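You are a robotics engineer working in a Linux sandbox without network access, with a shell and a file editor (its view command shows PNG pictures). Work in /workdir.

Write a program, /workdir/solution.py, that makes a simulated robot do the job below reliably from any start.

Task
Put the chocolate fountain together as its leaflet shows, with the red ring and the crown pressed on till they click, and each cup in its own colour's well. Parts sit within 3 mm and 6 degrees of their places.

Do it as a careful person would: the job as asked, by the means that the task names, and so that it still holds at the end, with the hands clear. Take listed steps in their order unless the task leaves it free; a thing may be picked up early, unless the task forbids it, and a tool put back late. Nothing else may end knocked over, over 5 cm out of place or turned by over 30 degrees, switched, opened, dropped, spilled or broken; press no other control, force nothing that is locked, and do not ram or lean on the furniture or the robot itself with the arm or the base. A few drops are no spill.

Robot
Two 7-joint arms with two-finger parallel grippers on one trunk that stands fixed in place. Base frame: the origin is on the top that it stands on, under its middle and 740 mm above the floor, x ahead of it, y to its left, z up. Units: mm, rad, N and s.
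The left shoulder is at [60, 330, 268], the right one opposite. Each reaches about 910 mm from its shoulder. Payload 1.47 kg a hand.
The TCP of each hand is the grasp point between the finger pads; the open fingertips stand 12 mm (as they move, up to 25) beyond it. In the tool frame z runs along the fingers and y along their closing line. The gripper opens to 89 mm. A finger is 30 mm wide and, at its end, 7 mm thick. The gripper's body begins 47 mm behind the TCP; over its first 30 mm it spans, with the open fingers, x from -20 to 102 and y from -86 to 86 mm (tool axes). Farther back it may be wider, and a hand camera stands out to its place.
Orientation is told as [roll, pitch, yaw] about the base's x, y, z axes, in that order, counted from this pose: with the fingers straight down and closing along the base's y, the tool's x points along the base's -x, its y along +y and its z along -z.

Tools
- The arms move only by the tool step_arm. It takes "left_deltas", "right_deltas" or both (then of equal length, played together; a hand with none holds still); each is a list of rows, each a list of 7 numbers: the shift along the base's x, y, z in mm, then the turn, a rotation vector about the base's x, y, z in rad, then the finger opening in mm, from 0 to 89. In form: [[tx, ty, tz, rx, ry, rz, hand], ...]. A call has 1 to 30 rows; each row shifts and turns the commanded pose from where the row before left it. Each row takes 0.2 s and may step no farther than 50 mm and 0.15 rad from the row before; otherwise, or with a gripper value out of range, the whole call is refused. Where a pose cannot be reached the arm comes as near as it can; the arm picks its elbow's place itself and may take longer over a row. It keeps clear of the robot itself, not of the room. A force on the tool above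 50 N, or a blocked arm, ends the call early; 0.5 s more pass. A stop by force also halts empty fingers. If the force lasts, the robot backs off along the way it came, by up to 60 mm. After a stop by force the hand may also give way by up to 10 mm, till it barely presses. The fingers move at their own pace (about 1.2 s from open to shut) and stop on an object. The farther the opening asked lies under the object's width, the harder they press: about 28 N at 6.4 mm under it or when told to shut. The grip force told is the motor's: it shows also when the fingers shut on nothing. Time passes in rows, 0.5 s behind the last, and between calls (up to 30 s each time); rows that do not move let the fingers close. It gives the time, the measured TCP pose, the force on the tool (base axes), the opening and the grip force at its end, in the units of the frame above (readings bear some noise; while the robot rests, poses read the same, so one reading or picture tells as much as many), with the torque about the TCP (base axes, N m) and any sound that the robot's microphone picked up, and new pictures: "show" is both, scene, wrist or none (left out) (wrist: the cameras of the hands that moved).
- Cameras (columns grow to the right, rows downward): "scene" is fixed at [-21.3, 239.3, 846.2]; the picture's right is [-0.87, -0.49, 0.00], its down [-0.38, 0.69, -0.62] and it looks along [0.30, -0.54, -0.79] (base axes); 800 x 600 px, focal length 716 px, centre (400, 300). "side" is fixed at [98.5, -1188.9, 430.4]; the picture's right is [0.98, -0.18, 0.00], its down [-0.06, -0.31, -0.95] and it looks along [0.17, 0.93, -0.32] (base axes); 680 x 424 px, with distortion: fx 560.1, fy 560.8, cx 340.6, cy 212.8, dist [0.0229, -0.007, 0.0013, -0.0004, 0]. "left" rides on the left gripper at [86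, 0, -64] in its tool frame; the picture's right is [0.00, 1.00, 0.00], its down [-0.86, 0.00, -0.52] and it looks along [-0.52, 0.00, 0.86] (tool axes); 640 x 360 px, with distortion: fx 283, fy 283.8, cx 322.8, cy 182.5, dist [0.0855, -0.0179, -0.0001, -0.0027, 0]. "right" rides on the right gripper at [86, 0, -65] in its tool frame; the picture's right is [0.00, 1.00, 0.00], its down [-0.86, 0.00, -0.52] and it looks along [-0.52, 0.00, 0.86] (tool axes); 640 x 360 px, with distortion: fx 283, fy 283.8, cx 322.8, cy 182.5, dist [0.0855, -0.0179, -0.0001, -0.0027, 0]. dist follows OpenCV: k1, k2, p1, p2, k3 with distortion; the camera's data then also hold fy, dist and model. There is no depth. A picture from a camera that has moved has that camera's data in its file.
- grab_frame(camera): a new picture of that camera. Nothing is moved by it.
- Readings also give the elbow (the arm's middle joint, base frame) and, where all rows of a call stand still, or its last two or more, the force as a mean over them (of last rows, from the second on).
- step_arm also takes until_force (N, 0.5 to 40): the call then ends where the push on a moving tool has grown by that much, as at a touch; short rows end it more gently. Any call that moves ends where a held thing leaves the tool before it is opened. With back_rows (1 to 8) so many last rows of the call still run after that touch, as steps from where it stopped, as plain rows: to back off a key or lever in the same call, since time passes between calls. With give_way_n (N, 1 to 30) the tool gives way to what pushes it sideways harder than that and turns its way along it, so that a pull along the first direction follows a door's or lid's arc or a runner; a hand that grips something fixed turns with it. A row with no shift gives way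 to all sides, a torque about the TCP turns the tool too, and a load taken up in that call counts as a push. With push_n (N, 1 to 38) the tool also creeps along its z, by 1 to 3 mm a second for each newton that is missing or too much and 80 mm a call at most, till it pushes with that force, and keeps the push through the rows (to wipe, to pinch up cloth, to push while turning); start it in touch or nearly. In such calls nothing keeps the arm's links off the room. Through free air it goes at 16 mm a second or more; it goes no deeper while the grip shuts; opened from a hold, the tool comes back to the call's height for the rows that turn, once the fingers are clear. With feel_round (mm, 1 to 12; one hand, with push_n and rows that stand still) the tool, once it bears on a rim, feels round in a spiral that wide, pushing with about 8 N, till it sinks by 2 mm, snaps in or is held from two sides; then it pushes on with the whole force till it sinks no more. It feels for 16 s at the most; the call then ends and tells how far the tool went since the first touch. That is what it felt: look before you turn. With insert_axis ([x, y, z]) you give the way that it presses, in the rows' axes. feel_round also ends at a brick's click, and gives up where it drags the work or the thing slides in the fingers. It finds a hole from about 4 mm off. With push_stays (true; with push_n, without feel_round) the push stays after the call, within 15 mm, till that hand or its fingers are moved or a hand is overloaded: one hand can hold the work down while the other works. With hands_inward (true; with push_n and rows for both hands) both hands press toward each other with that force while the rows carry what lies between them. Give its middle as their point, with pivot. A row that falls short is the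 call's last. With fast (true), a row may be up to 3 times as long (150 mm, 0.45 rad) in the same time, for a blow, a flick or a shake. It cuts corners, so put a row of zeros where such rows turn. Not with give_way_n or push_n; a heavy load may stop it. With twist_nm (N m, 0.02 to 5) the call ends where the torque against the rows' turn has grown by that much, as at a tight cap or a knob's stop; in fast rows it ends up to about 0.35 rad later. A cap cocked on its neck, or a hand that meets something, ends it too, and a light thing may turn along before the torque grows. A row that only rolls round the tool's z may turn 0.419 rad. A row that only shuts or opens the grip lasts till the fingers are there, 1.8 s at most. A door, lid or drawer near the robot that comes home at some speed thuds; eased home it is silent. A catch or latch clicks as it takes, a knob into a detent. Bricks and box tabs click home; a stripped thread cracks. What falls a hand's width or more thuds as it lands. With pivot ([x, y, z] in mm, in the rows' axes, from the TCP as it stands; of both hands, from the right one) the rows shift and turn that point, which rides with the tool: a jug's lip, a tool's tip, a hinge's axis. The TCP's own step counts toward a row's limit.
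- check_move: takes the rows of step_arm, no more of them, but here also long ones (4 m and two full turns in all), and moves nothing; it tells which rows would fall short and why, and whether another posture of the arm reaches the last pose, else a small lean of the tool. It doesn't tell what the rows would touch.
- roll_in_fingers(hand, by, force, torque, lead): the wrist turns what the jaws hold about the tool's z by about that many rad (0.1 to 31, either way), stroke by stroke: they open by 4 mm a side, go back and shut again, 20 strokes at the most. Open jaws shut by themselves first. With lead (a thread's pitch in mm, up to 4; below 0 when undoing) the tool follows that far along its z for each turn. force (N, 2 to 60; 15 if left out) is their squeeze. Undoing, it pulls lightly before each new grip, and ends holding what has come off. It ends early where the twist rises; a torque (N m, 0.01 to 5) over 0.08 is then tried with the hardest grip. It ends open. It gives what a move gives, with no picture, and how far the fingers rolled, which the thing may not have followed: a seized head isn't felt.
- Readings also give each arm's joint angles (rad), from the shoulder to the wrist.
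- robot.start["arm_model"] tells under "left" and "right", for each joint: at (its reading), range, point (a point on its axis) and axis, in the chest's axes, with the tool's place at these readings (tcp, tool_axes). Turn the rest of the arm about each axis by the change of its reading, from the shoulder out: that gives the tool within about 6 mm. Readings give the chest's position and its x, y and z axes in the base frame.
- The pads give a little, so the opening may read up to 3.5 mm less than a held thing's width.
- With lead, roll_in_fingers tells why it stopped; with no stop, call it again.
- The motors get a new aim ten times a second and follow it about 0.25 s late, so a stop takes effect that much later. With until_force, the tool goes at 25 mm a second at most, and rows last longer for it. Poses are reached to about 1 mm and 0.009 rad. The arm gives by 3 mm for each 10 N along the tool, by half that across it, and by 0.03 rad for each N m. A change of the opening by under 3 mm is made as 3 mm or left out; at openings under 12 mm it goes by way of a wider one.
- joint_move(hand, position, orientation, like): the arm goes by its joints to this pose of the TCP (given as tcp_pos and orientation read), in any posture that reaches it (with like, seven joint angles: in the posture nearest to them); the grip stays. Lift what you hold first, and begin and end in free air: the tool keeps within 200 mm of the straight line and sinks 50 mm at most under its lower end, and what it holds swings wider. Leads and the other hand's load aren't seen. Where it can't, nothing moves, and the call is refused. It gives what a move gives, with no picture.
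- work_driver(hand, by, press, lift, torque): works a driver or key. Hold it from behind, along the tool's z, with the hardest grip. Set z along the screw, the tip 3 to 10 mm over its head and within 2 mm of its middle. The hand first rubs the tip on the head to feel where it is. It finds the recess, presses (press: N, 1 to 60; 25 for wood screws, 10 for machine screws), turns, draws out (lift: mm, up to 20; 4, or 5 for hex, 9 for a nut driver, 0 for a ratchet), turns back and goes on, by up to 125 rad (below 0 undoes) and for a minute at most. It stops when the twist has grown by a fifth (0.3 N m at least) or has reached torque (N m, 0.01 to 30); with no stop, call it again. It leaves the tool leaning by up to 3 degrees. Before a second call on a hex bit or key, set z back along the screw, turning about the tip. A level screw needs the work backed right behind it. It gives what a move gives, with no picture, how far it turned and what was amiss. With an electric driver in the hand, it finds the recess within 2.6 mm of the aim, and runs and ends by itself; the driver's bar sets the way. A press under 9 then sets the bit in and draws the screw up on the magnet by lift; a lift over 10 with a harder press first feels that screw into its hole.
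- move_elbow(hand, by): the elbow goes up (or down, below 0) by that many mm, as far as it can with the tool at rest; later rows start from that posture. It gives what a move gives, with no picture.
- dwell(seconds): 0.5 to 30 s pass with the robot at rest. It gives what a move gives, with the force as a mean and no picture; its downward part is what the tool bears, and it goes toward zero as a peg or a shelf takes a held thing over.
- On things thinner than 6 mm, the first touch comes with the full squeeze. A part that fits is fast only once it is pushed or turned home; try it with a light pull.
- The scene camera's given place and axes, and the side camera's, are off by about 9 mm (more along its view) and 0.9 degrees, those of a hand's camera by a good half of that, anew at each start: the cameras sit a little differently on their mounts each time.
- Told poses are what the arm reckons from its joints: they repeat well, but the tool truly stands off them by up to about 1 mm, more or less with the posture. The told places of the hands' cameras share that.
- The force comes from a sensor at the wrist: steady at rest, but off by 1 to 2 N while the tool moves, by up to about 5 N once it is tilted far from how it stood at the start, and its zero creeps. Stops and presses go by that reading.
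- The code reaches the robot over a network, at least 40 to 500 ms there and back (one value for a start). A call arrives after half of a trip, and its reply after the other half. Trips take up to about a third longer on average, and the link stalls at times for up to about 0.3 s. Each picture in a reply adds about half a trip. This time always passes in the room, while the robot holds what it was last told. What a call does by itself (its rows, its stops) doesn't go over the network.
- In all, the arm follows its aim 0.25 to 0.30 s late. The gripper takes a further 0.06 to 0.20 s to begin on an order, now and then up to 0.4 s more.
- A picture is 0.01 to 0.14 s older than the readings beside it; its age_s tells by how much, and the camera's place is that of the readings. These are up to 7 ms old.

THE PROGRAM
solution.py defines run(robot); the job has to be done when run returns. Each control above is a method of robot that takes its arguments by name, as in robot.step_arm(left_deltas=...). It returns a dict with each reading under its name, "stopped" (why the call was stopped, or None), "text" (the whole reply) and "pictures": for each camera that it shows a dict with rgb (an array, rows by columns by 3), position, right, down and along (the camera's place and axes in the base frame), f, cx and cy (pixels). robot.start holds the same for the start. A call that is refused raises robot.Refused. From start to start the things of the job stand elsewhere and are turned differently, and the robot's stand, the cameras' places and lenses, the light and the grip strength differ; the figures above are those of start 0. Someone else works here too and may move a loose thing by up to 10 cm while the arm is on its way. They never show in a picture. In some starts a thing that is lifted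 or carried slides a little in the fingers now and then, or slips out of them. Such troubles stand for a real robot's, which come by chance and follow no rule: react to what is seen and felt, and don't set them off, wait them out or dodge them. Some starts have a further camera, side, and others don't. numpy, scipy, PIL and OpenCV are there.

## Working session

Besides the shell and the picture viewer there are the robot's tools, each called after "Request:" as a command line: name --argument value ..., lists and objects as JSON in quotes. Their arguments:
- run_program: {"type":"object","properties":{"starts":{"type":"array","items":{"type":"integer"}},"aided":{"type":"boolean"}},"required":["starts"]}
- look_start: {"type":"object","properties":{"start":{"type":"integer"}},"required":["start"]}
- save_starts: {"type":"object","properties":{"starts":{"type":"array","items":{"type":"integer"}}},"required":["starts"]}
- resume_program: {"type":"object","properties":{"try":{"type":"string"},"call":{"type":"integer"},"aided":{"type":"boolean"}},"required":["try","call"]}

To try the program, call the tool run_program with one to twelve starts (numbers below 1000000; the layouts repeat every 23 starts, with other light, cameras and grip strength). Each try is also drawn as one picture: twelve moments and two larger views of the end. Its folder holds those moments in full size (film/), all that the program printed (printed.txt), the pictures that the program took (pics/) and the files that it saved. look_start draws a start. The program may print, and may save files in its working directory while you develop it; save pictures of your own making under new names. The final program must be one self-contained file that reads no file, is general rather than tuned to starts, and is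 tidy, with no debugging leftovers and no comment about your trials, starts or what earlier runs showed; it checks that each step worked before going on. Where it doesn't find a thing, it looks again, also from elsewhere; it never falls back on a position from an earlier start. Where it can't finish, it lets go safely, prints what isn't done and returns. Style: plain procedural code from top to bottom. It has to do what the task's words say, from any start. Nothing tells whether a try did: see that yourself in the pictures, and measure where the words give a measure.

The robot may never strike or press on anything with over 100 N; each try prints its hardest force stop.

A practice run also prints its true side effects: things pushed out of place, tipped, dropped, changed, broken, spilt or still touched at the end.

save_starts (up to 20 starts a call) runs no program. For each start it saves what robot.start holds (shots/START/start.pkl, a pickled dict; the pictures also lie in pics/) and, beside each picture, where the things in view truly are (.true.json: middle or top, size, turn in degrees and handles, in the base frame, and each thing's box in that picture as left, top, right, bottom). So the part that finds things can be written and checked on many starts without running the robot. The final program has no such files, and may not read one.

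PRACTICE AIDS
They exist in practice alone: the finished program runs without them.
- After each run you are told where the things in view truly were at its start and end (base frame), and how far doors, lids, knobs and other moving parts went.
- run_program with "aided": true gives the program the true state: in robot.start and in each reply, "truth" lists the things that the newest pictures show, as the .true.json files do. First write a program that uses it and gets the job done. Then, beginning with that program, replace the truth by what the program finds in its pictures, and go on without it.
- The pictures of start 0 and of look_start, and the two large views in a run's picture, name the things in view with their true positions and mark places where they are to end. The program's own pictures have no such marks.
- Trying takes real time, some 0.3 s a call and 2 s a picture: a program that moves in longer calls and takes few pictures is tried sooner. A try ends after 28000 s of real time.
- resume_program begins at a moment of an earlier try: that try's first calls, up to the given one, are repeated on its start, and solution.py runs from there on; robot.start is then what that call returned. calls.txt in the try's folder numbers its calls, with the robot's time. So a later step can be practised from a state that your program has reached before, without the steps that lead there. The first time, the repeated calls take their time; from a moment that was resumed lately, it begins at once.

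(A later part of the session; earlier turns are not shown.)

```bash
cd /workdir && ls && cat src/a_motion.py
```

```text
dev
pics
runs
shots
solution.py
src
start0
"""Assemble the chocolate fountain with the right arm and its hand camera. Units: mm, rad, N."""
import cv2
import numpy as np
from scipy.ndimage import gaussian_filter1d
from scipy.optimize import least_squares, linear_sum_assignment
from scipy.spatial.transform import Rotation

UP = np.array([0.0, 0.0, 1.0])
FINGERS_DOWN = np.diag([-1.0, 1.0, -1.0])

# ---------------------------------------------------------------- the arm

SHOULDER = {"left": np.array([60.0, 330, 268]), "right": np.array([60.0, -330, 268])}
MIRROR = {"left": np.array([-1, 1, -1, 1, -1, 1, -1]), "right": np.ones(7)}
UPPER_ARM = np.array([52.5, 0, 293])
FOREARM = np.array([-77.5, 0, 342.5])
WRIST_TO_TCP = np.array([-76, 0, 246.8])
JOINT_LOW = np.array([-2.95, -1.75, -2.95, 0.3, -2.95, -1.55, -2.92])
JOINT_HIGH = np.array([2.95, 1.75, 2.95, 3.0, 2.95, 2.9, 2.92])
# Capsules round the links: link, one end, other end, radius.
CAPSULES = [
    (0, (0, 0, -260), (0, 0, -130), 55),
    (1, (0, 5, -108), (0, -8, 0), 56), (1, (0, 0, -40), (0, 31, 0), 52),
    (2, (0, 76, 0), (0, 74, 100), 52), (2, (0, 60, 105), (0, 0, 110), 48), (2, (0, 0, 40), (0, 0, 170), 44),
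    (3, (0, 0, 170), (52, 5, 293), 46),
    (4, (0, 5, 0), (0, -70, 0), 43), (4, (0, -65, 0), (-70, -50, 70), 36), (4, (-77, 0, 90), (-77, 0, 170), 42),
    (5, (0, 0, -170), (0, -55, -70), 38), (5, (0, -55, -70), (0, -55, 0), 32),
    (6, (0, -40, 0), (5, 7, 0), 42), (6, (0, 0, 0), (-76, 0, 0), 38), (6, (-76, 0, -10), (-76, 0, 80), 39),
]
ARM_BALLS = np.array([(link, *point, radius) for link, a, b, radius in CAPSULES
                      for point in np.linspace(a, b, int(np.linalg.norm(np.subtract(a, b)) / 32) + 2)])
ARM_LINK = ARM_BALLS[:, 0].astype(int)
SELF_MARGIN = 15

state = {"random": np.random.default_rng(0)}


def turn(axis, angle):
    """Rotation matrices about the x (0), y (1) or z (2) axis."""
    angle = np.asarray(angle, float)
    i, j = (axis + 1) % 3, (axis + 2) % 3
    out = np.zeros(angle.shape + (3, 3))
    out[..., axis, axis] = 1
    out[..., i, i] = out[..., j, j] = np.cos(angle)
    out[..., j, i] = np.sin(angle)
    out[..., i, j] = -np.sin(angle)
    return out


def link_frames(q, hand="right"):
    """Origins and axes of the foot, the six links and the tool."""
    q = np.asarray(q, float) * MIRROR[hand] + [0, 0, 0, 0, 0, 0, np.pi]
    axes = [turn(2, 0 * q[..., 0])]
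    for j in range(7):
        axes.append(axes[-1] @ turn(1 if j % 2 else 2, q[..., j]))
    shoulder = SHOULDER[hand] + 0 * q[..., :3]
    elbow = shoulder + axes[3] @ UPPER_ARM
    wrist = elbow + axes[4] @ FOREARM
    tcp = wrist + axes[6] @ WRIST_TO_TCP
    return np.stack([shoulder] * 4 + [elbow, wrist, wrist, tcp], -2), np.stack(axes, -3)


def postures(tcp, axes):
    """Postures of the right arm for each of these tool poses, with the index of the pose that each reaches."""
    q7 = np.linspace(-2.85, 2.85, 58)
    link6 = axes[:, None] @ turn(2, -q7 - np.pi)
    d = np.einsum("nkji,nj->nki", link6, SHOULDER["right"] - tcp) + WRIST_TO_TCP
    a, b = np.linalg.norm(UPPER_ARM), np.linalg.norm(FOREARM)
    bend = np.arccos(UPPER_ARM[2] / a) + np.arccos(FOREARM[2] / b)
    found = []
    with np.errstate(invalid="ignore"):
        q4 = np.arccos(((d * d).sum(-1) - a * a - b * b) / (2 * a * b)) + bend
        u = -FOREARM - turn(1, -q4) @ UPPER_ARM
        roll = np.arcsin(-d[..., 1] / u[..., 0])
        for q5 in (roll, np.pi - roll):
            q6 = np.arctan2(u[..., 0] * np.cos(q5), u[..., 2]) - np.arctan2(d[..., 0], d[..., 2])
            m = link6 @ turn(1, -q6) @ turn(2, -q5) @ turn(1, -q4)
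            for s in (1, -1):
                found.append(np.stack([np.arctan2(s * m[..., 1, 2], s * m[..., 0, 2]), s * np.arccos(m[..., 2, 2]),
                                       np.arctan2(s * m[..., 2, 1], -s * m[..., 2, 0]), q4, q5, q6, q7 + 0 * q4], -1))
        q = (np.concatenate(found, 1) + np.pi) % (2 * np.pi) - np.pi
    allowed = ((q > JOINT_LOW) & (q < JOINT_HIGH)).all(-1)
    return q[allowed], np.nonzero(allowed)[0]


def follow(q, shift):
    """The postures after the tool has been shifted with the least motion of the joints."""
    steps = int(np.abs(shift).max() / 15) + 1
    goal = link_frames(q)[0][:, 7] + shift
    for left in range(steps, 0, -1):
        origins, axes = link_frames(q)
        spin = np.stack([axes[:, j + 1, :, 1 if j % 2 else 2] for j in range(7)], 1)
        jacobian = np.concatenate([np.cross(spin, origins[:, 7:] - origins[:, 1:]), 300 * spin], -1)
        wanted = np.hstack([(goal - origins[:, 7]) / left, 0 * goal])[..., None]
        q = q + (jacobian @ np.linalg.solve(jacobian.swapaxes(1, 2) @ jacobian + 10 * np.eye(6), wanted))[..., 0]
    return q


def tip_reach(opening):
    """How far the fingertips stand beyond the TCP."""
    return np.sqrt(55 ** 2 - (opening / 2 - 9) ** 2) - 30


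def finger_balls(opening):
    tip, y = tip_reach(opening), opening / 2
    one = [(x, y + 3.5, tip - z, 3.5) for x in (-12, 0, 12) for z in (3, 13, 24, 36)]
    one += [(0, y + 5.5, tip - z, 7) for z in (17, 29, 41)] + [(x, y + 3, tip - 52, 7) for x in (-8, 8)]
    return np.vstack([one, np.array(one) * [1, -1, 1, 1]])


def palm_balls(opening):
    tip, y = tip_reach(opening), opening / 2
    side = [(0, y + 17, tip - 55, 9), (0, y + 31, tip - 72, 13), (0, y + 18, tip - 83, 10), (-9, 39, -58, 10),
            (9, 39, -58, 10), (0, 28, -69, 22), (0, 22, -95, 28), (0, 13, -125, 33)]
    middle = [(0, 0, -69, 22), (-37, 0, -88, 20), (-37, 0, -103, 20), (89, 0, -73, 17), (70, 0, -97, 10),
              (52, 0, -108, 10), (0, 0, -160, 39)]
    return np.vstack([side, np.array(side) * [1, -1, 1, 1], middle])


def carried(balls, origin, axes):
    """Balls given in a moving frame, in the base frame."""
    centres = origin[..., None, :] + balls[:, :3] @ axes.swapaxes(-1, -2)
    return np.concatenate([centres, balls[:, 3:] + 0 * centres[..., :1]], -1)


def arm_balls(q, hand="right"):
    origins, axes = link_frames(q, hand)
    local = ARM_BALLS[:, 1:] * [1, -1 if hand == "left" else 1, 1, 1]
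    return np.concatenate([carried(local[ARM_LINK == k], origins[..., k, :], axes[..., k, :, :]) for k in range(7)], -2)


def gap_between(a, b):
    """Least gap between two sets of balls."""
    a, b = a.astype(np.float32), b.astype(np.float32)
    p, q = a[..., :3], b[..., :3]
    square = (p * p).sum(-1)[..., None] + (q * q).sum(-1)[..., None, :] - 2 * p @ q.swapaxes(-1, -2)
    return (np.sqrt(np.abs(square)) - a[..., 3:] - b[..., None, :, 3]).min((-1, -2))


def gap_to_room(balls, cylinders):
    """Least gap from balls to upright cylinders (x, y, radius, top) and to the leaflets."""
    x, y, z, radius = np.moveaxis(balls.astype(np.float32), -1, 0)
    gap = np.full(x.shape, 999, np.float32)
    for cx, cy, r, top in np.array(cylinders, np.float32).reshape(-1, 4):
        side, over = np.hypot(x - cx, y - cy) - r, z - top
        gap = np.minimum(gap, np.where((side > 0) & (over > 0), np.hypot(side, over), np.maximum(side, over)))
    for foot_x, foot_y, half_width in state["leaflets"]:
        face = (foot_x - x) * 0.85 + z * 0.53
        gap = np.minimum(gap, np.maximum(np.maximum(face, z - 270), np.abs(y - foot_y) - half_width))
        gap = np.minimum(gap, np.maximum(foot_x + 160 - x, z - 380))
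    return (gap - radius).min(-1)


def hand_clearance(tcp, axes, opening, cylinders, load=None):
    """Clearance of the hand and what it holds; the palm has to stay well above the table as well."""
    palm, fingers = carried(palm_balls(opening), tcp, axes), carried(finger_balls(opening), tcp, axes)
    gap = np.minimum(gap_to_room(palm, cylinders), gap_to_room(fingers, cylinders) + 6)
    if load is not None:
        gap = np.minimum(gap, gap_to_room(carried(load, tcp, axes), cylinders))
    return np.minimum(gap, (palm[..., 2] - palm[..., 3]).min(-1) - 8)


def arm_clearance(q, opening, cylinders, load=None):
    """Clearance of the right arm from the room, from itself and from the left arm."""
    origins, axes = link_frames(q)
    arm = arm_balls(q)
    hand = np.vstack([palm_balls(opening), finger_balls(opening)[::3]] + ([] if load is None else [load]))
    hand = carried(hand, origins[:, 7], axes[:, 7])
    moving = arm[:, ARM_LINK >= 2]
    wrist = np.concatenate([arm[:, ARM_LINK == 6], hand], 1)
    own = np.min([gap_between(arm[:, ARM_LINK <= 3], wrist), gap_between(arm[:, ARM_LINK <= 2], arm[:, ARM_LINK == 5]),
                  gap_between(arm[:, ARM_LINK <= 1], arm[:, ARM_LINK == 4])], 0)
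    other = gap_between(np.concatenate([moving[:, ::2], hand[:, :23]], 1), state["left arm"])
    limits = np.minimum(q - JOINT_LOW, JOINT_HIGH - q).min(-1)
    return np.min([gap_to_room(moving, cylinders) - 12, (moving[..., 2] - moving[..., 3]).min(-1) - 35,
                   own - SELF_MARGIN, other - 35, 8 + 200 * limits], 0)


def best_posture(axes, lines, opening, cylinders, enough, penalty=0):
    """Of several tool orientations, each with its line of points, the one that the arm follows most freely.

    Returns its clearance, its index, and the postures along its line."""
    room = hand_clearance(lines, axes[:, None], opening, cylinders).min(1)
    penalty = penalty + 0 * room
    kept = np.argsort(penalty - np.minimum(room, enough))[:60]
    q, index = postures(lines[kept, 0], axes[kept])
    if not len(q):
        return -999, 0, None
    index = kept[index]
    awkward = 0.5 * np.abs(q - joints()).sum(1) + np.abs(q[:, [2, 4]]).sum(1)
    cost = 0.5 * awkward + penalty[index]
    gap = np.minimum(room[index], arm_clearance(q, opening, cylinders))
    kept = np.argsort(cost - np.minimum(gap, enough))[:150]
    path, index, gap, cost = [q[kept]], index[kept], gap[kept], cost[kept]
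    for k in range(1, lines.shape[1]):
        path.append(follow(path[-1], lines[index, k] - lines[index, k - 1]))
        missed = np.linalg.norm(link_frames(path[-1])[0][:, 7] - lines[index, k], axis=1)
        gap = np.where(missed < 4, np.minimum(gap, arm_clearance(path[-1], opening, cylinders)), -999)
    best = np.argmin(cost - np.minimum(gap, enough))
    return gap[best], index[best], np.array(path)[:, best]


# ---------------------------------------------------------------- moving

def joints():
    return np.array(state["reading"]["right_joint angles"], float)


def tool_pose(hand="right"):
    reading = state["reading"]
    return (np.array(reading[hand + "_tcp_pos"], float),
            Rotation.from_euler("xyz", reading[hand + "_orientation"]).as_matrix() @ FINGERS_DOWN)


def rows_for(shift, spin, opening, step):
    count = int(max(np.linalg.norm(shift) / step, np.linalg.norm(spin) / 0.1)) + 1
    return [[*(np.r_[shift, spin] / count).tolist(), float(opening)]] * count


def play(robot, rows, hand="right", **options):
    """Plays rows; tells whether they ran to their end."""
    for k in range(0, len(rows), 30):
        state["reading"] = robot.step_arm(**{hand + "_deltas": rows[k:k + 30]}, **options)
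        state["heard"] += str(state["reading"].get("heard", ""))
        if state["reading"]["stopped"]:
            return False
    return True


def move_to(robot, tcp, axes=None, step=25, **options):
    """Moves the right tool in a straight line; tells whether nothing stopped it."""
    here, here_axes = tool_pose()
    spin = np.zeros(3) if axes is None else Rotation.from_matrix(axes @ here_axes.T).as_rotvec()
    return play(robot, rows_for(tcp - here, spin, state["opening"], step), **options)


def settle_at(robot, tcp, axes):
    """Corrects the tool's pose till the readings agree with it."""
    for _ in range(3):
        here, here_axes = tool_pose()
        if np.linalg.norm(here - tcp) < 0.5 and np.abs(here_axes - axes).max() < 0.005:
            break
        move_to(robot, tcp, axes, step=10)
    return np.linalg.norm(tool_pose()[0] - tcp) < 2


def set_opening(robot, opening):
    state["opening"] = opening
    play(robot, [[0, 0, 0, 0, 0, 0, float(opening)]])


def park_left_arm(robot):
    here = tool_pose("left")[0]
    lift = np.array([0, 0, max(380 - here[2], 0)])
    away = np.array([300, 430, 380]) - here - lift
    play(robot, rows_for(lift, np.zeros(3), 89, 40) + rows_for(away, np.zeros(3), 89, 40), "left")
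    q = state["reading"]["left_joint angles"]
    state["left arm"] = np.vstack([arm_balls(q, "left"), carried(palm_balls(89), *tool_pose("left"))])[::2]


def route_clearance(route, cylinders, load):
    """Clearance along a route through joint space; more is asked of its middle than of its ends."""
    q = np.vstack([np.linspace(a, b, int(np.abs(b - a).max() / 0.07) + 2) for a, b in zip(route, route[1:])])
    origins, axes = link_frames(q)
    tcp, opening = origins[:, 7], state["reading"]["right_gripper_width"]
    from_ends = np.minimum(*(np.linalg.norm(origins[:, 4:] - origins[k, 4:], axis=-1).max(1) for k in (0, -1)))
    hand = hand_clearance(tcp, axes[:, 7], opening, cylinders, load)
    arm = arm_clearance(q, opening, cylinders, load)
    low = carried(finger_balls(opening) if load is None else load, tcp, axes[:, 7])
    height = (low[..., 2] - low[..., 3]).min(1)
    slack = np.inf
    for gap, wanted in ((hand, 35), (arm, 10), (height, 150)):
        floor = min(gap[0], gap[-1], wanted) - 3
        slack = min(slack, (gap - np.minimum(floor + 0.15 * np.maximum(from_ends - 40, 0), wanted - 3)).min())
    return slack


def find_route(start, goal, cylinders, load):
    """A clear route through joint space, by way of one or two more postures if need be."""
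    random = state["random"]
    route, slack = [start, goal], route_clearance([start, goal], cylinders, load)
    for k in range(1500):
        if slack >= 0:
            break
        if k % 2 and len(route) > 2:
            vias = [via + random.normal(0, 0.1, 7) for via in route[1:-1]]
        else:
            vias = [start + t * (goal - start) + random.normal(0, min(0.15 + k / 300, 0.9), 7)
                    for t in ([0.5] if k % 4 else [0.2, 0.8])]
        trial = [start, *np.clip(vias, JOINT_LOW, JOINT_HIGH), goal]
        trial_slack = route_clearance(trial, cylinders, load)
        if trial_slack > slack:
            route, slack = trial, trial_slack
    if slack < 0: print("   route", k, round(float(slack), 1))  # DEV
    return route if slack > -8 else None


def step_joints(robot, q):
    """One move by the joints; tells whether the arm arrived in that posture."""
    origins, axes = link_frames(q)
    orientation = Rotation.from_matrix(axes[7] @ FINGERS_DOWN).as_euler("xyz")
    try:
        state["reading"] = robot.joint_move(hand="right", position=origins[7].tolist(),
                                            orientation=orientation.tolist(), like=q.tolist())
    except robot.Refused:
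        print("   refused", joints().round(2), q.round(2))  # DEV
        return False
    if np.abs(joints() - q).max() > 0.25 or state["reading"]["stopped"]: print("   landed off", (joints() - q).round(2), q.round(2), state["reading"]["stopped"])  # DEV
    return True


def travel(robot, goal, cylinders, load=None):
    """Goes to a posture in short moves by the joints; plans anew where the arm strays from the route."""
    route = None
    for _ in range(40):
        route = route or find_route(joints(), goal, cylinders, load)
        if route is None:
            return False
        here, target = route[:2]
        length = np.abs(target - here)[:6].max() + 1e-6
        for stride in (0.8, 0.4, 0.55, 0.25, 0.12):
            share = 1 / np.ceil(length / stride)
            route[0] = here + share * (target - here)
            if step_joints(robot, route[0]):
                break
        else:
            return False
        if state["reading"]["stopped"]:
            return False
        if np.abs(joints() - route[0]).max() > 0.3:
            if share == 1 and len(route) == 2:
                return False
            route = None
        elif share == 1:
            route = route[1:]
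            if len(route) == 1:
                return True
    return False
```

```bash
cd /workdir && cat src/b_vision.py
```

```text
from a_motion import *  # DEV

# ---------------------------------------------------------------- the parts' shapes

# Sections (radius, height) of the turned parts; each begins with the inner and outer edge of its upper rim.
SECTION = {
    "base": [(17, 75), (17, 50), (58, 50), (62.5, 0), (0, 0), (0, 75)],
    "well": [(20.4, 19), (24.2, 19), (24, 0), (0, 0), (0, 11), (20.3, 11)],
    "bowl": [(63, 28), (66, 28), (63.5, 11.5), (53, 0), (21, 0), (17.2, 4), (17.2, 16), (21, 16), (21, 4), (49, 4),
             (60.5, 14)],
    "ring": [(17.2, 9.5), (22, 9), (21.6, 0), (17.2, 1)],
    "auger": [(4, 122), (4, 102), (5.5, 102), (5.5, 14), (12.5, 14), (12.5, 0), (0, 0), (0, 122)],
    "tower": [(14.3, 136), (17.3, 135), (17.3, 111), (20.3, 110.5), (20.3, 83), (23.3, 82.5), (23.3, 53), (26.3, 52),
              (26.2, 0), (14.3, 0)],
    "large tier": [(23.9, 27), (27.3, 27), (27.3, 15.5), (48, 9.2), (51.8, 0), (23.9, 12.6)],
    "medium tier": [(20.9, 27), (24.3, 27), (24.3, 15.5), (39, 9.2), (42.8, 0), (20.9, 12.6)],
    "small tier": [(17.9, 27), (21.3, 27), (21.3, 15.5), (31, 9.2), (34.8, 0), (17.9, 12.6)],
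    "crown": [(21.8, 24), (24.9, 24), (21, 12), (21, 0), (18, 0), (7.6, 12), (18, 12.5)],
    "cup": [(16.75, 34), (20.1, 34), (20, 0), (0, 0), (0, 6), (16.75, 6)],
}
BULK = {"base": [(62.5, 50), (17, 87)], "tower": [(26.3, 53), (23.3, 83), (20.3, 111), (17.3, 136)],
        "auger": [(13, 100), (5, 122)], "large tier": [(52, 14), (27.3, 27)], "medium tier": [(43, 14), (24.3, 27)],
        "small tier": [(35, 14), (21.3, 27)]}
SEAT = {"bowl": 50, "ring": 66, "auger": 76, "tower": 54, "large tier": 94, "medium tier": 124, "small tier": 152,
        "crown": 182, "cup": 10.5}
CUPS = ["pink cup", "yellow cup", "teal cup"]
LEAFLET = np.array([166, 210, 265])
WELL_RADIUS, WELL_ANGLES = 94, np.radians([-40, 0, 40])
FLIGHT_RADIUS, FLIGHT_PITCH, FLIGHT_THICKNESS, FLIGHT_ENDS = 13.1, 20, 2.2, (17, 98)


def heading(angle):
    return np.stack([np.cos(angle), np.sin(angle), 0 * np.asarray(angle)], -1)


def pieces_of(name, spin):
    """The turned pieces of a thing: their shapes and where they stand."""
    pieces = [(shape_of(name), np.zeros(3))]
    if name == "base":
        pieces += [("well", WELL_RADIUS * heading(spin + angle)) for angle in WELL_ANGLES]
        pieces += [(shape_of(part), seat_of(part, spin)) for part in state["fitted"]]
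    return pieces


def seat_of(name, spin):
    """Where a part's foot belongs, from the middle of the base's foot."""
    aside = WELL_RADIUS * heading(spin + state["wells"][name]) if name in CUPS else 0
    return aside + SEAT[shape_of(name)] * UP


def shape_of(name):
    return "cup" if name.endswith("cup") else name


def inside(shape, points, spin):
    radius, height = np.hypot(points[..., 0], points[..., 1]), points[..., 2]
    drawn = cv2.fillPoly(np.zeros((600, 300), np.uint8), [np.int32(4 * np.array(SECTION[shape]) + [0, 8])], 1)
    solid = drawn[np.int32(4 * height + 8).clip(0, 599), np.int32(4 * radius).clip(0, 299)] > 0
    if shape == "auger":
        wound = height - FLIGHT_PITCH * (np.arctan2(points[..., 1], points[..., 0]) - spin) / (2 * np.pi)
        solid |= (radius < FLIGHT_RADIUS) & (height < FLIGHT_ENDS[1]) & (wound % FLIGHT_PITCH < FLIGHT_THICKNESS)
    return solid


def outline(name, spin, eye):
    """The edges of an upright thing that are seen from the eye: points, tangents, and their shift with its spin."""
    edges = []
    for shape, at in pieces_of(name, spin):
        section = np.array(SECTION[shape], float)
        towards = eye - at
        for (r, z), (r2, z2) in zip(section, np.roll(section, -1, 0)):
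            angle = np.linspace(0, 2 * np.pi, int(9 * np.sqrt(r)), endpoint=False)
            edges.append((at + r * heading(angle) + z * UP, heading(angle + np.pi / 2), np.cross(UP, at)))
            if z - z2 < 8:
                continue
            grazing = (r + (r2 - r) * (towards[2] - z) / (z2 - z)) / (np.hypot(*towards[:2]) + 1e-6)
            for side in (1, -1) if abs(grazing) < 1 else ():
                out = heading(np.arctan2(towards[1], towards[0]) + side * np.arccos(grazing))
                line = np.linspace(r * out + z * UP, r2 * out + z2 * UP, int((z - z2) / 4) + 2)
                edges.append((at + line[1:-1], line[1] - line[0], np.cross(UP, at)))
    if name == "auger":
        height, rise = np.arange(*FLIGHT_ENDS, 0.6), FLIGHT_PITCH / (2 * np.pi)
        angle = spin + height / rise
        for lift in (0, FLIGHT_THICKNESS):
            edges.append((FLIGHT_RADIUS * heading(angle) + (height[:, None] + lift) * UP,
                          heading(angle + np.pi / 2) + rise / FLIGHT_RADIUS * UP, -rise * UP))
    points, tangents, drift = (np.vstack([edge[k] + 0 * edge[0] for edge in edges]) for k in range(3))
    rays = (eye - points) / np.linalg.norm(eye - points, axis=1, keepdims=True)
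    seen = np.ones(len(points), bool)
    for shape, at in pieces_of(name, spin):
        along = points[:, None] - at + rays[:, None] * np.arange(1.5, 120, 1.5)[:, None]
        seen &= ~inside(shape, along * [1.02, 1.02, 1], spin).any(1)
    return points[seen], tangents[seen], drift[seen]


def leaflet_outline(spin):
    corners = np.array([(0, -1, 0), (0, 1, 0), (1, 1, 1), (1, -1, 1)]) * LEAFLET @ turn(2, spin).T
    points = np.vstack([np.linspace(a, b, 42)[1:-1] for a, b in zip(corners, np.roll(corners, -1, 0))])
    return points, np.repeat(np.roll(corners, -1, 0) - corners, 40, 0) / 300, np.cross(UP, points)


# ---------------------------------------------------------------- pictures

def edge_field(colours):
    """Edge strength and direction at each pixel, as a vector at twice the angle of the gradient."""
    gx, gy = cv2.Sobel(colours, -1, 1, 0) / 8, cv2.Sobel(colours, -1, 0, 1) / 8
    xx, yy, xy = (product @ np.ones(3, np.float32) for product in (gx * gx, gy * gy, gx * gy))
    return np.dstack([xx - yy, 2 * xy]) / (xx + yy + 0.02 ** 2)[..., None] ** 0.75


def make_view(picture, tcp, axes, opening):
    colours = cv2.GaussianBlur(np.log(picture["rgb"].astype(np.float32) + 12), (0, 0), 0.7)
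    hand = carried(np.vstack([finger_balls(opening) + [0, 0, 0, 1], palm_balls(opening)[[0, 1, 8, 9]]]), tcp, axes)
    return dict(lens=[picture["f"], picture.get("fy", picture["f"]), picture["cx"], picture["cy"]],
                dist=np.array(picture.get("dist", np.zeros(5)), float), eye=np.array(picture["position"], float),
                axes=np.array([picture[k] for k in ("right", "down", "along")], float).T,
                colours=colours, edges=edge_field(colours), hand=hand)


def camera_pose(view, mount=None):
    """The camera's place and axes, corrected for how it sits on its mount."""
    mount = state["mount"] if mount is None else mount
    return view["eye"] + view["axes"] @ mount[:3], view["axes"] @ Rotation.from_rotvec(mount[3:]).as_matrix()


def project(view, points, mount=None):
    eye, axes = camera_pose(view, mount)
    local = (points - eye) @ axes
    x, y = np.moveaxis((local[..., :2] / np.maximum(local[..., 2:], 1)).clip(-1.4, 1.4), -1, 0)
    (k1, k2, p1, p2, k3), (fx, fy, cx, cy), r = view["dist"], view["lens"], x * x + y * y
    return np.stack([cx + fx * (x * k + 2 * p1 * x * y + p2 * (r + 2 * x * x)),
                     cy + fy * (y * k + p1 * (r + 2 * y * y) + 2 * p2 * x * y)], -1)


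def sample(image, pixels):
    return cv2.remap(image, np.atleast_2d(pixels[..., 0]).astype(np.float32),
                     np.atleast_2d(pixels[..., 1]).astype(np.float32), cv2.INTER_LINEAR)


def open_area(view):
    """1 where the picture is not covered by the hand."""
    eye, axes = camera_pose(view)
    area = np.zeros(view["edges"].shape[:2], np.float32)
    area[2:-2, 2:-2] = 1
    depth = (view["hand"][:, :3] - eye) @ axes[:, 2]
    pixels = project(view, view["hand"][:, :3])
    radii = view["lens"][0] * view["hand"][:, 3] / np.maximum(depth, 30)
    for group in (np.r_[:17], np.r_[17:34], np.r_[12:17, 34, 35], np.r_[29:34, 36, 37]):
        rims = pixels[group, None] + radii[group, None, None] * heading(np.arange(12) * np.pi / 6)[:, :2]
        cv2.fillConvexPoly(area, cv2.convexHull(np.int32(rims.reshape(-1, 2))), 0)
    if "load" in view:
        cv2.fillConvexPoly(area, cv2.convexHull(np.int32(project(view, view["load"]))), 0)
    return area


def pivot_of(name):
    return 0.7 * SECTION.get(shape_of(name), [(0, 0)])[0][1] * UP


def posed(name, place, change):
    """A place (origin, axes, spin) shifted along and tilted about its own axes, and spun."""
    origin, axes, spin = place
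    tilted = axes @ turn(0, change[3]) @ turn(1, change[4])
    return origin + axes @ change[:3] + (axes - tilted) @ pivot_of(name), tilted, spin + change[5]


def expected_edges(view, name, place):
    """Where a thing's edges should show, their directions, and how they move with its place."""
    origin, axes, spin = place
    eye = (camera_pose(view)[0] - origin) @ axes
    points, tangents, drift = leaflet_outline(spin) if name == "leaflet" else outline(name, spin, eye)
    pixels = project(view, origin + points @ axes.T)
    shifts = [tangents, *np.eye(3), *np.cross(np.eye(3)[:2, None], points - pivot_of(name)), drift]
    moves = np.array([project(view, origin + (points + 1e-3 * s) @ axes.T) - pixels for s in shifts]) / 1e-3
    angle = 2 * np.arctan2(moves[0, :, 1], moves[0, :, 0])
    seen = sample(open_area(view), pixels)[0] > 0.9
    return pixels[seen], -heading(angle[seen])[:, :2].astype(np.float32), moves[1:, seen], len(pixels)


def edge_support(view, expected, changes):
    """For each change of place and each edge point, how strongly the picture shows that edge."""
    pixels, directions, moves, _ = expected
    field = sample(view["edges"], np.float32(pixels) + np.tensordot(np.float32(changes), np.float32(moves), 1))
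    return field[..., 0] * directions[:, 0] + field[..., 1] * directions[:, 1]


def share_seen(view, expected, change):
    if len(expected[0]) <= 25:
        return 0
    return np.tanh(edge_support(view, expected, change) / 0.2).sum() / max(len(expected[0]), 0.6 * expected[3])


def fit(views, name, place, span):
    """Fits a thing's edges to the pictures, within the span of shifts, tilts and spin.

    Returns its place and, for each picture, the share of its edges that show there."""
    random, span = state["random"], np.array(span, float)
    for scale, count in ((1, 40 * np.prod(1 + span[:3]) * np.prod(1 + 10 * span[3:]) / 5), (0.1, 100)):
        terms = [(view, expected_edges(view, name, place)) for view in views]
        usable = [(view, expected) for view, expected in terms if len(expected[0]) > 25]
        if not usable:
            return place, np.zeros(len(views))
        changes = random.uniform(-scale, scale, (int(np.clip(count, 100, 12000)), 6)) * span
        for spread in scale * 0.1 * 0.5 ** np.arange(6):
            support = np.hstack([edge_support(*term, changes) for term in usable]).mean(1)
            best = changes[np.argsort(0.03 * ((changes / (span + 1e-9))[:, :5] ** 2).sum(1) - support)[:10]]
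            changes = np.vstack([best, np.repeat(best, 15, 0) + random.normal(0, spread, (150, 6)) * span])
        place = posed(name, place, best[0])
    return place, np.array([share_seen(view, expected, best[:1]) for view, expected in terms])


# ---------------------------------------------------------------- finding things

TABLE = (-60, 660, -760, 260)
CELL = 1.5
HUES = {"ring": 2, "pink cup": -17, "yellow cup": 47, "teal cup": 177, "base": 20, "tower": 20}
TELLING_EDGES = {"base": (0, 2), "bowl": (0, 1), "ring": (0, 1), "large tier": (0, 1, 3), "medium tier": (0, 1, 3),
                 "small tier": (0, 1, 3), "crown": (0, 1, 5), "cup": (0, 1), "tower": (0, 1), "auger": ()}


def upright(point, spin=0.0):
    return np.array(point, float), np.eye(3), spin


def table_colour(views):
    points = np.stack(np.meshgrid(np.arange(100, 430, 8), np.arange(-550, 100, 8), 0), -1).reshape(-1, 3)
    return np.median(np.vstack([sample(view["colours"], project(view, points))[0][
        sample(open_area(view), project(view, points))[0] > 0.9] for view in views]), 0)


def likeness(colours, name):
    """How nearly each colour has the hue of this thing, from 0 to 1."""
    red, green, blue = np.moveaxis(colours - state["table colour"], -1, 0)
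    a, b = red - (green + blue) / 2, 0.866 * (green - blue)
    off = (np.degrees(np.arctan2(b, a)) - HUES[name] + 180) % 360 - 180
    return np.clip(np.hypot(a, b) / 0.1 - 1, 0, 1) * np.clip(2 - np.abs(off) / (20 if "teal" in name else 7), 0, 1)


def plan_pixels(view, region, height):
    """For each cell of the region, the pixel that shows it at this height."""
    xs, ys = np.arange(region[0], region[1], 8 * CELL), np.arange(region[2], region[3], 8 * CELL)
    coarse = project(view, np.stack(np.meshgrid(xs + 3.5 * CELL, ys + 3.5 * CELL, height), -1)[:, :, 0])
    return cv2.resize(np.float32(coarse), None, fx=8, fy=8)


def ring_kernel(radius, width=1.0):
    """A thin ring of cells that sums to 1, and twice the angle of each cell."""
    x, y = CELL * np.mgrid[-int(radius / CELL + 3):int(radius / CELL + 3) + 1,
                           -int(radius / CELL + 3):int(radius / CELL + 3) + 1][::-1]
    ring = np.exp(-0.5 * ((np.hypot(x, y) - radius) / width) ** 2)
    return np.float32(ring / ring.sum()), np.float32(2 * np.arctan2(y, x))


def evidence(view, name, region):
    """For each cell of the region, how much the picture looks as if the thing stood there."""
    section, area, terms = SECTION[shape_of(name)], open_area(view), []
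    for radius, height in (section[k] for k in TELLING_EDGES[shape_of(name)]):
        pixels = plan_pixels(view, region, height)
        field = edge_field(sample(view["colours"], pixels))
        field *= (sample(area, pixels) / (cv2.magnitude(field[..., 0], field[..., 1]) + 0.15))[..., None]
        ring, angle = ring_kernel(radius)
        terms.append(cv2.filter2D(field[..., 0], -1, ring * np.cos(angle))
                     + cv2.filter2D(field[..., 1], -1, ring * np.sin(angle)))
    if name == "auger":
        light = (view["colours"][..., 0] - state["table colour"][0]).clip(-0.1, 0.4)
        contrasts = []
        for height in (25, 45, 65, 85):
            pixels = plan_pixels(view, region, height)
            plan = sample(light, pixels)
            contrast = cv2.filter2D(plan, -1, ring_kernel(5, 3)[0]) - cv2.filter2D(plan, -1, ring_kernel(21, 2)[0])
            contrasts.append(np.tanh(contrast / 0.2) * sample(area, pixels))
        return (np.mean(contrasts, 0) + np.min(contrasts, 0)) / 2
    score = np.mean(terms, 0)
    if name in HUES:
        hue = likeness(view["colours"], name) * area
        rings = {"base": [(40, 50)], "tower": [(15, 20), (15, 60), (15, 100)]}.get(name, [np.mean(section[:2], 0)])
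        score = 0.5 * score + 0.4 * np.min([cv2.filter2D(sample(hue, plan_pixels(view, region, height)), -1,
                                                         ring_kernel(radius)[0]) for radius, height in rings], 0)
    return score


def likely_spots(views, name, region, slack, count, taken=()):
    """The likeliest points of the table for a thing, outside those taken; the pictures may disagree by the slack."""
    near = cv2.getStructuringElement(cv2.MORPH_ELLIPSE, (2 * int(slack / CELL) + 1,) * 2)
    maps = np.sort([cv2.dilate(evidence(view, name, region), near) for view in views], 0)
    score = cv2.GaussianBlur(maps[-2:].mean(0), (0, 0), 1 + slack / 4)
    for x, y, radius, _ in taken:
        cv2.circle(score, (int((x - region[0]) / CELL), int((y - region[2]) / CELL)), int((radius + 8) / CELL), -1, -1)
    spots = []
    for _ in range(count):
        column, row = cv2.minMaxLoc(score)[3]
        spots.append(np.array([region[0] + CELL * column, region[2] + CELL * row, 0]))
        cv2.circle(score, (column, row), 25, -1, -1)
    return spots


def span_for(name, shift):
    return [shift, shift, 0, 0, 0, {"auger": np.pi, "base": 0.07, "leaflet": 0.04}.get(name, 0)]


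def hue_share(view, name, place):
    """How much of a thing's upper rim shows its own colour, or no strong colour if it is of steel."""
    if name in ("base", "tower", "auger"):
        return 1
    radius, height = np.mean(SECTION[shape_of(name)][:2], 0)
    pixels = project(view, place[0] + (radius * heading(np.arange(0, 6.2, 0.2)) + height * UP) @ place[1].T)
    seen = sample(open_area(view), pixels)[0] > 0.9
    colours = sample(view["colours"], pixels)[0]
    right = likeness(colours, name) if name in HUES else np.ptp(colours - state["table colour"], axis=1) < 0.25
    return right[seen].sum() / max(seen.sum(), 5)


def rate(views, name, place, shift):
    """Fits a thing that stands upright; returns how well it shows in the two best pictures, and its place."""
    place, shares = fit(views, name, place, span_for(name, shift))
    shares = [share * min(0.4 + hue_share(view, name, place), 1) for view, share in zip(views, shares)]
    return np.mean(sorted(shares)[-2:]), place


def note_sightings(views, name, place, shift):
    """Notes the ray along which each picture shows a thing that stands still, to calibrate the camera by."""
    height = 45 if name == "base" else SECTION[shape_of(name)][0][1]
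    for view in views:
        found, share = fit([view], name, place, span_for(name, shift))
        if share[0] > 0.6 and name != "auger":
            eye, axes = camera_pose(view)
            point = found[0] + height * UP
            state["sightings"].append((f"{name} {state['surveys']}", view["eye"], view["axes"], (point - eye) @ axes, point))


def calibrate():
    """Finds how the camera must sit on its mount for all sightings of each thing to agree."""
    if not state["sightings"]:
        return
    keys, eyes, axes, rays, points = (np.array(column) for column in zip(*state["sightings"]))
    _, first, mark = np.unique(keys, return_index=True, return_inverse=True)
    spread = np.hypot(0.4, 0.0015 * np.linalg.norm(rays, axis=1, keepdims=True))

    def errors(x):
        eye = eyes + axes @ x[:3]
        ray = np.einsum("nij,nj->ni", axes, Rotation.from_rotvec(x[3:6] / 500).apply(rays))
        hit = eye[:, :2] + ray[:, :2] * ((points[:, 2] - eye[:, 2]) / ray[:, 2])[:, None]
        return np.r_[((hit - (points[first, :2] + x[6:].reshape(-1, 2))[mark]) / spread).ravel(), x[:6] / 10]

    x = np.r_[state["mount"] * [1, 1, 1, 500, 500, 500], np.zeros(2 * len(first))]
    for loss in ("soft_l1", "cauchy"):
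        x = least_squares(errors, x, loss=loss, f_scale=2, ftol=1e-5).x
    state["mount"] = x[:6] / [1, 1, 1, 500, 500, 500]
    state["residual"] = np.sqrt(np.median(errors(x) ** 2))  # DEV


def find_base(views):
    spot = likely_spots(views, "base", TABLE, 9, 1)[0]
    around = np.arange(0, 2 * np.pi, 0.03)
    tint = 0
    for view in views:
        pixels = project(view, spot + WELL_RADIUS * heading(around[:, None] + WELL_ANGLES)[:, :, None] + 19 * UP
                         + 22 * heading(np.arange(0, 6.2, 0.4))).reshape(len(around), -1, 2)
        colours = sample(view["colours"], pixels)
        tint = tint + sum(likeness(colours, cup) for cup in CUPS).mean(1)
    return upright(spot, around[np.argmax(gaussian_filter1d(tint, 6, mode="wrap"))])


def match_wells(views, base):
    """Which way each cup's well lies from the base's middle well, by the wells' colours."""
    rims = (base[0] + WELL_RADIUS * heading(base[2] + WELL_ANGLES)[:, None] + 19 * UP
            + 22.3 * heading(np.arange(0, 6.2, 0.2)))
    tints = sum(np.array([likeness(sample(view["colours"], project(view, rims)), cup).mean(1) for cup in CUPS])
                for view in views)
    return dict(zip(CUPS, WELL_ANGLES[linear_sum_assignment(-tints)[1]]))


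def find_leaflet(views):
    fits = [fit(views, "leaflet", upright((x, y, 0)), span_for("leaflet", 25))
            for x in range(420, 600, 45) for y in range(-550, -100, 45)]
    return max(fits, key=lambda found: np.sum(found[1] ** 2))


def cylinders_of(name, place):
    """Upright cylinders (x, y, radius, top) that hold a thing."""
    found = []
    for shape, at in pieces_of(name, place[2]):
        section = np.array(SECTION[shape], float)
        x, y, z = place[0] + at
        found += [(x, y, *size) for size in BULK.get(shape, [section.max(0)]) + np.array([0, z])]
    return found


def find_parts(views, names, taken):
    """Where the named parts stand on the table; the likeliest reading of each spot wins."""
    rated = [(*rate(views, name, upright(spot), 6), name)
             for name in names for spot in likely_spots(views, name, TABLE, 3, 6, taken)]
    state['rated'] = rated  # DEV
    found = {}
    for quality, place, name in sorted(rated, key=lambda item: -item[0]):
        if quality > 0.45 and name not in found and all(np.linalg.norm(place[0] - other[0]) > 35 for other in found.values()):
            found[name] = place
    return found
```

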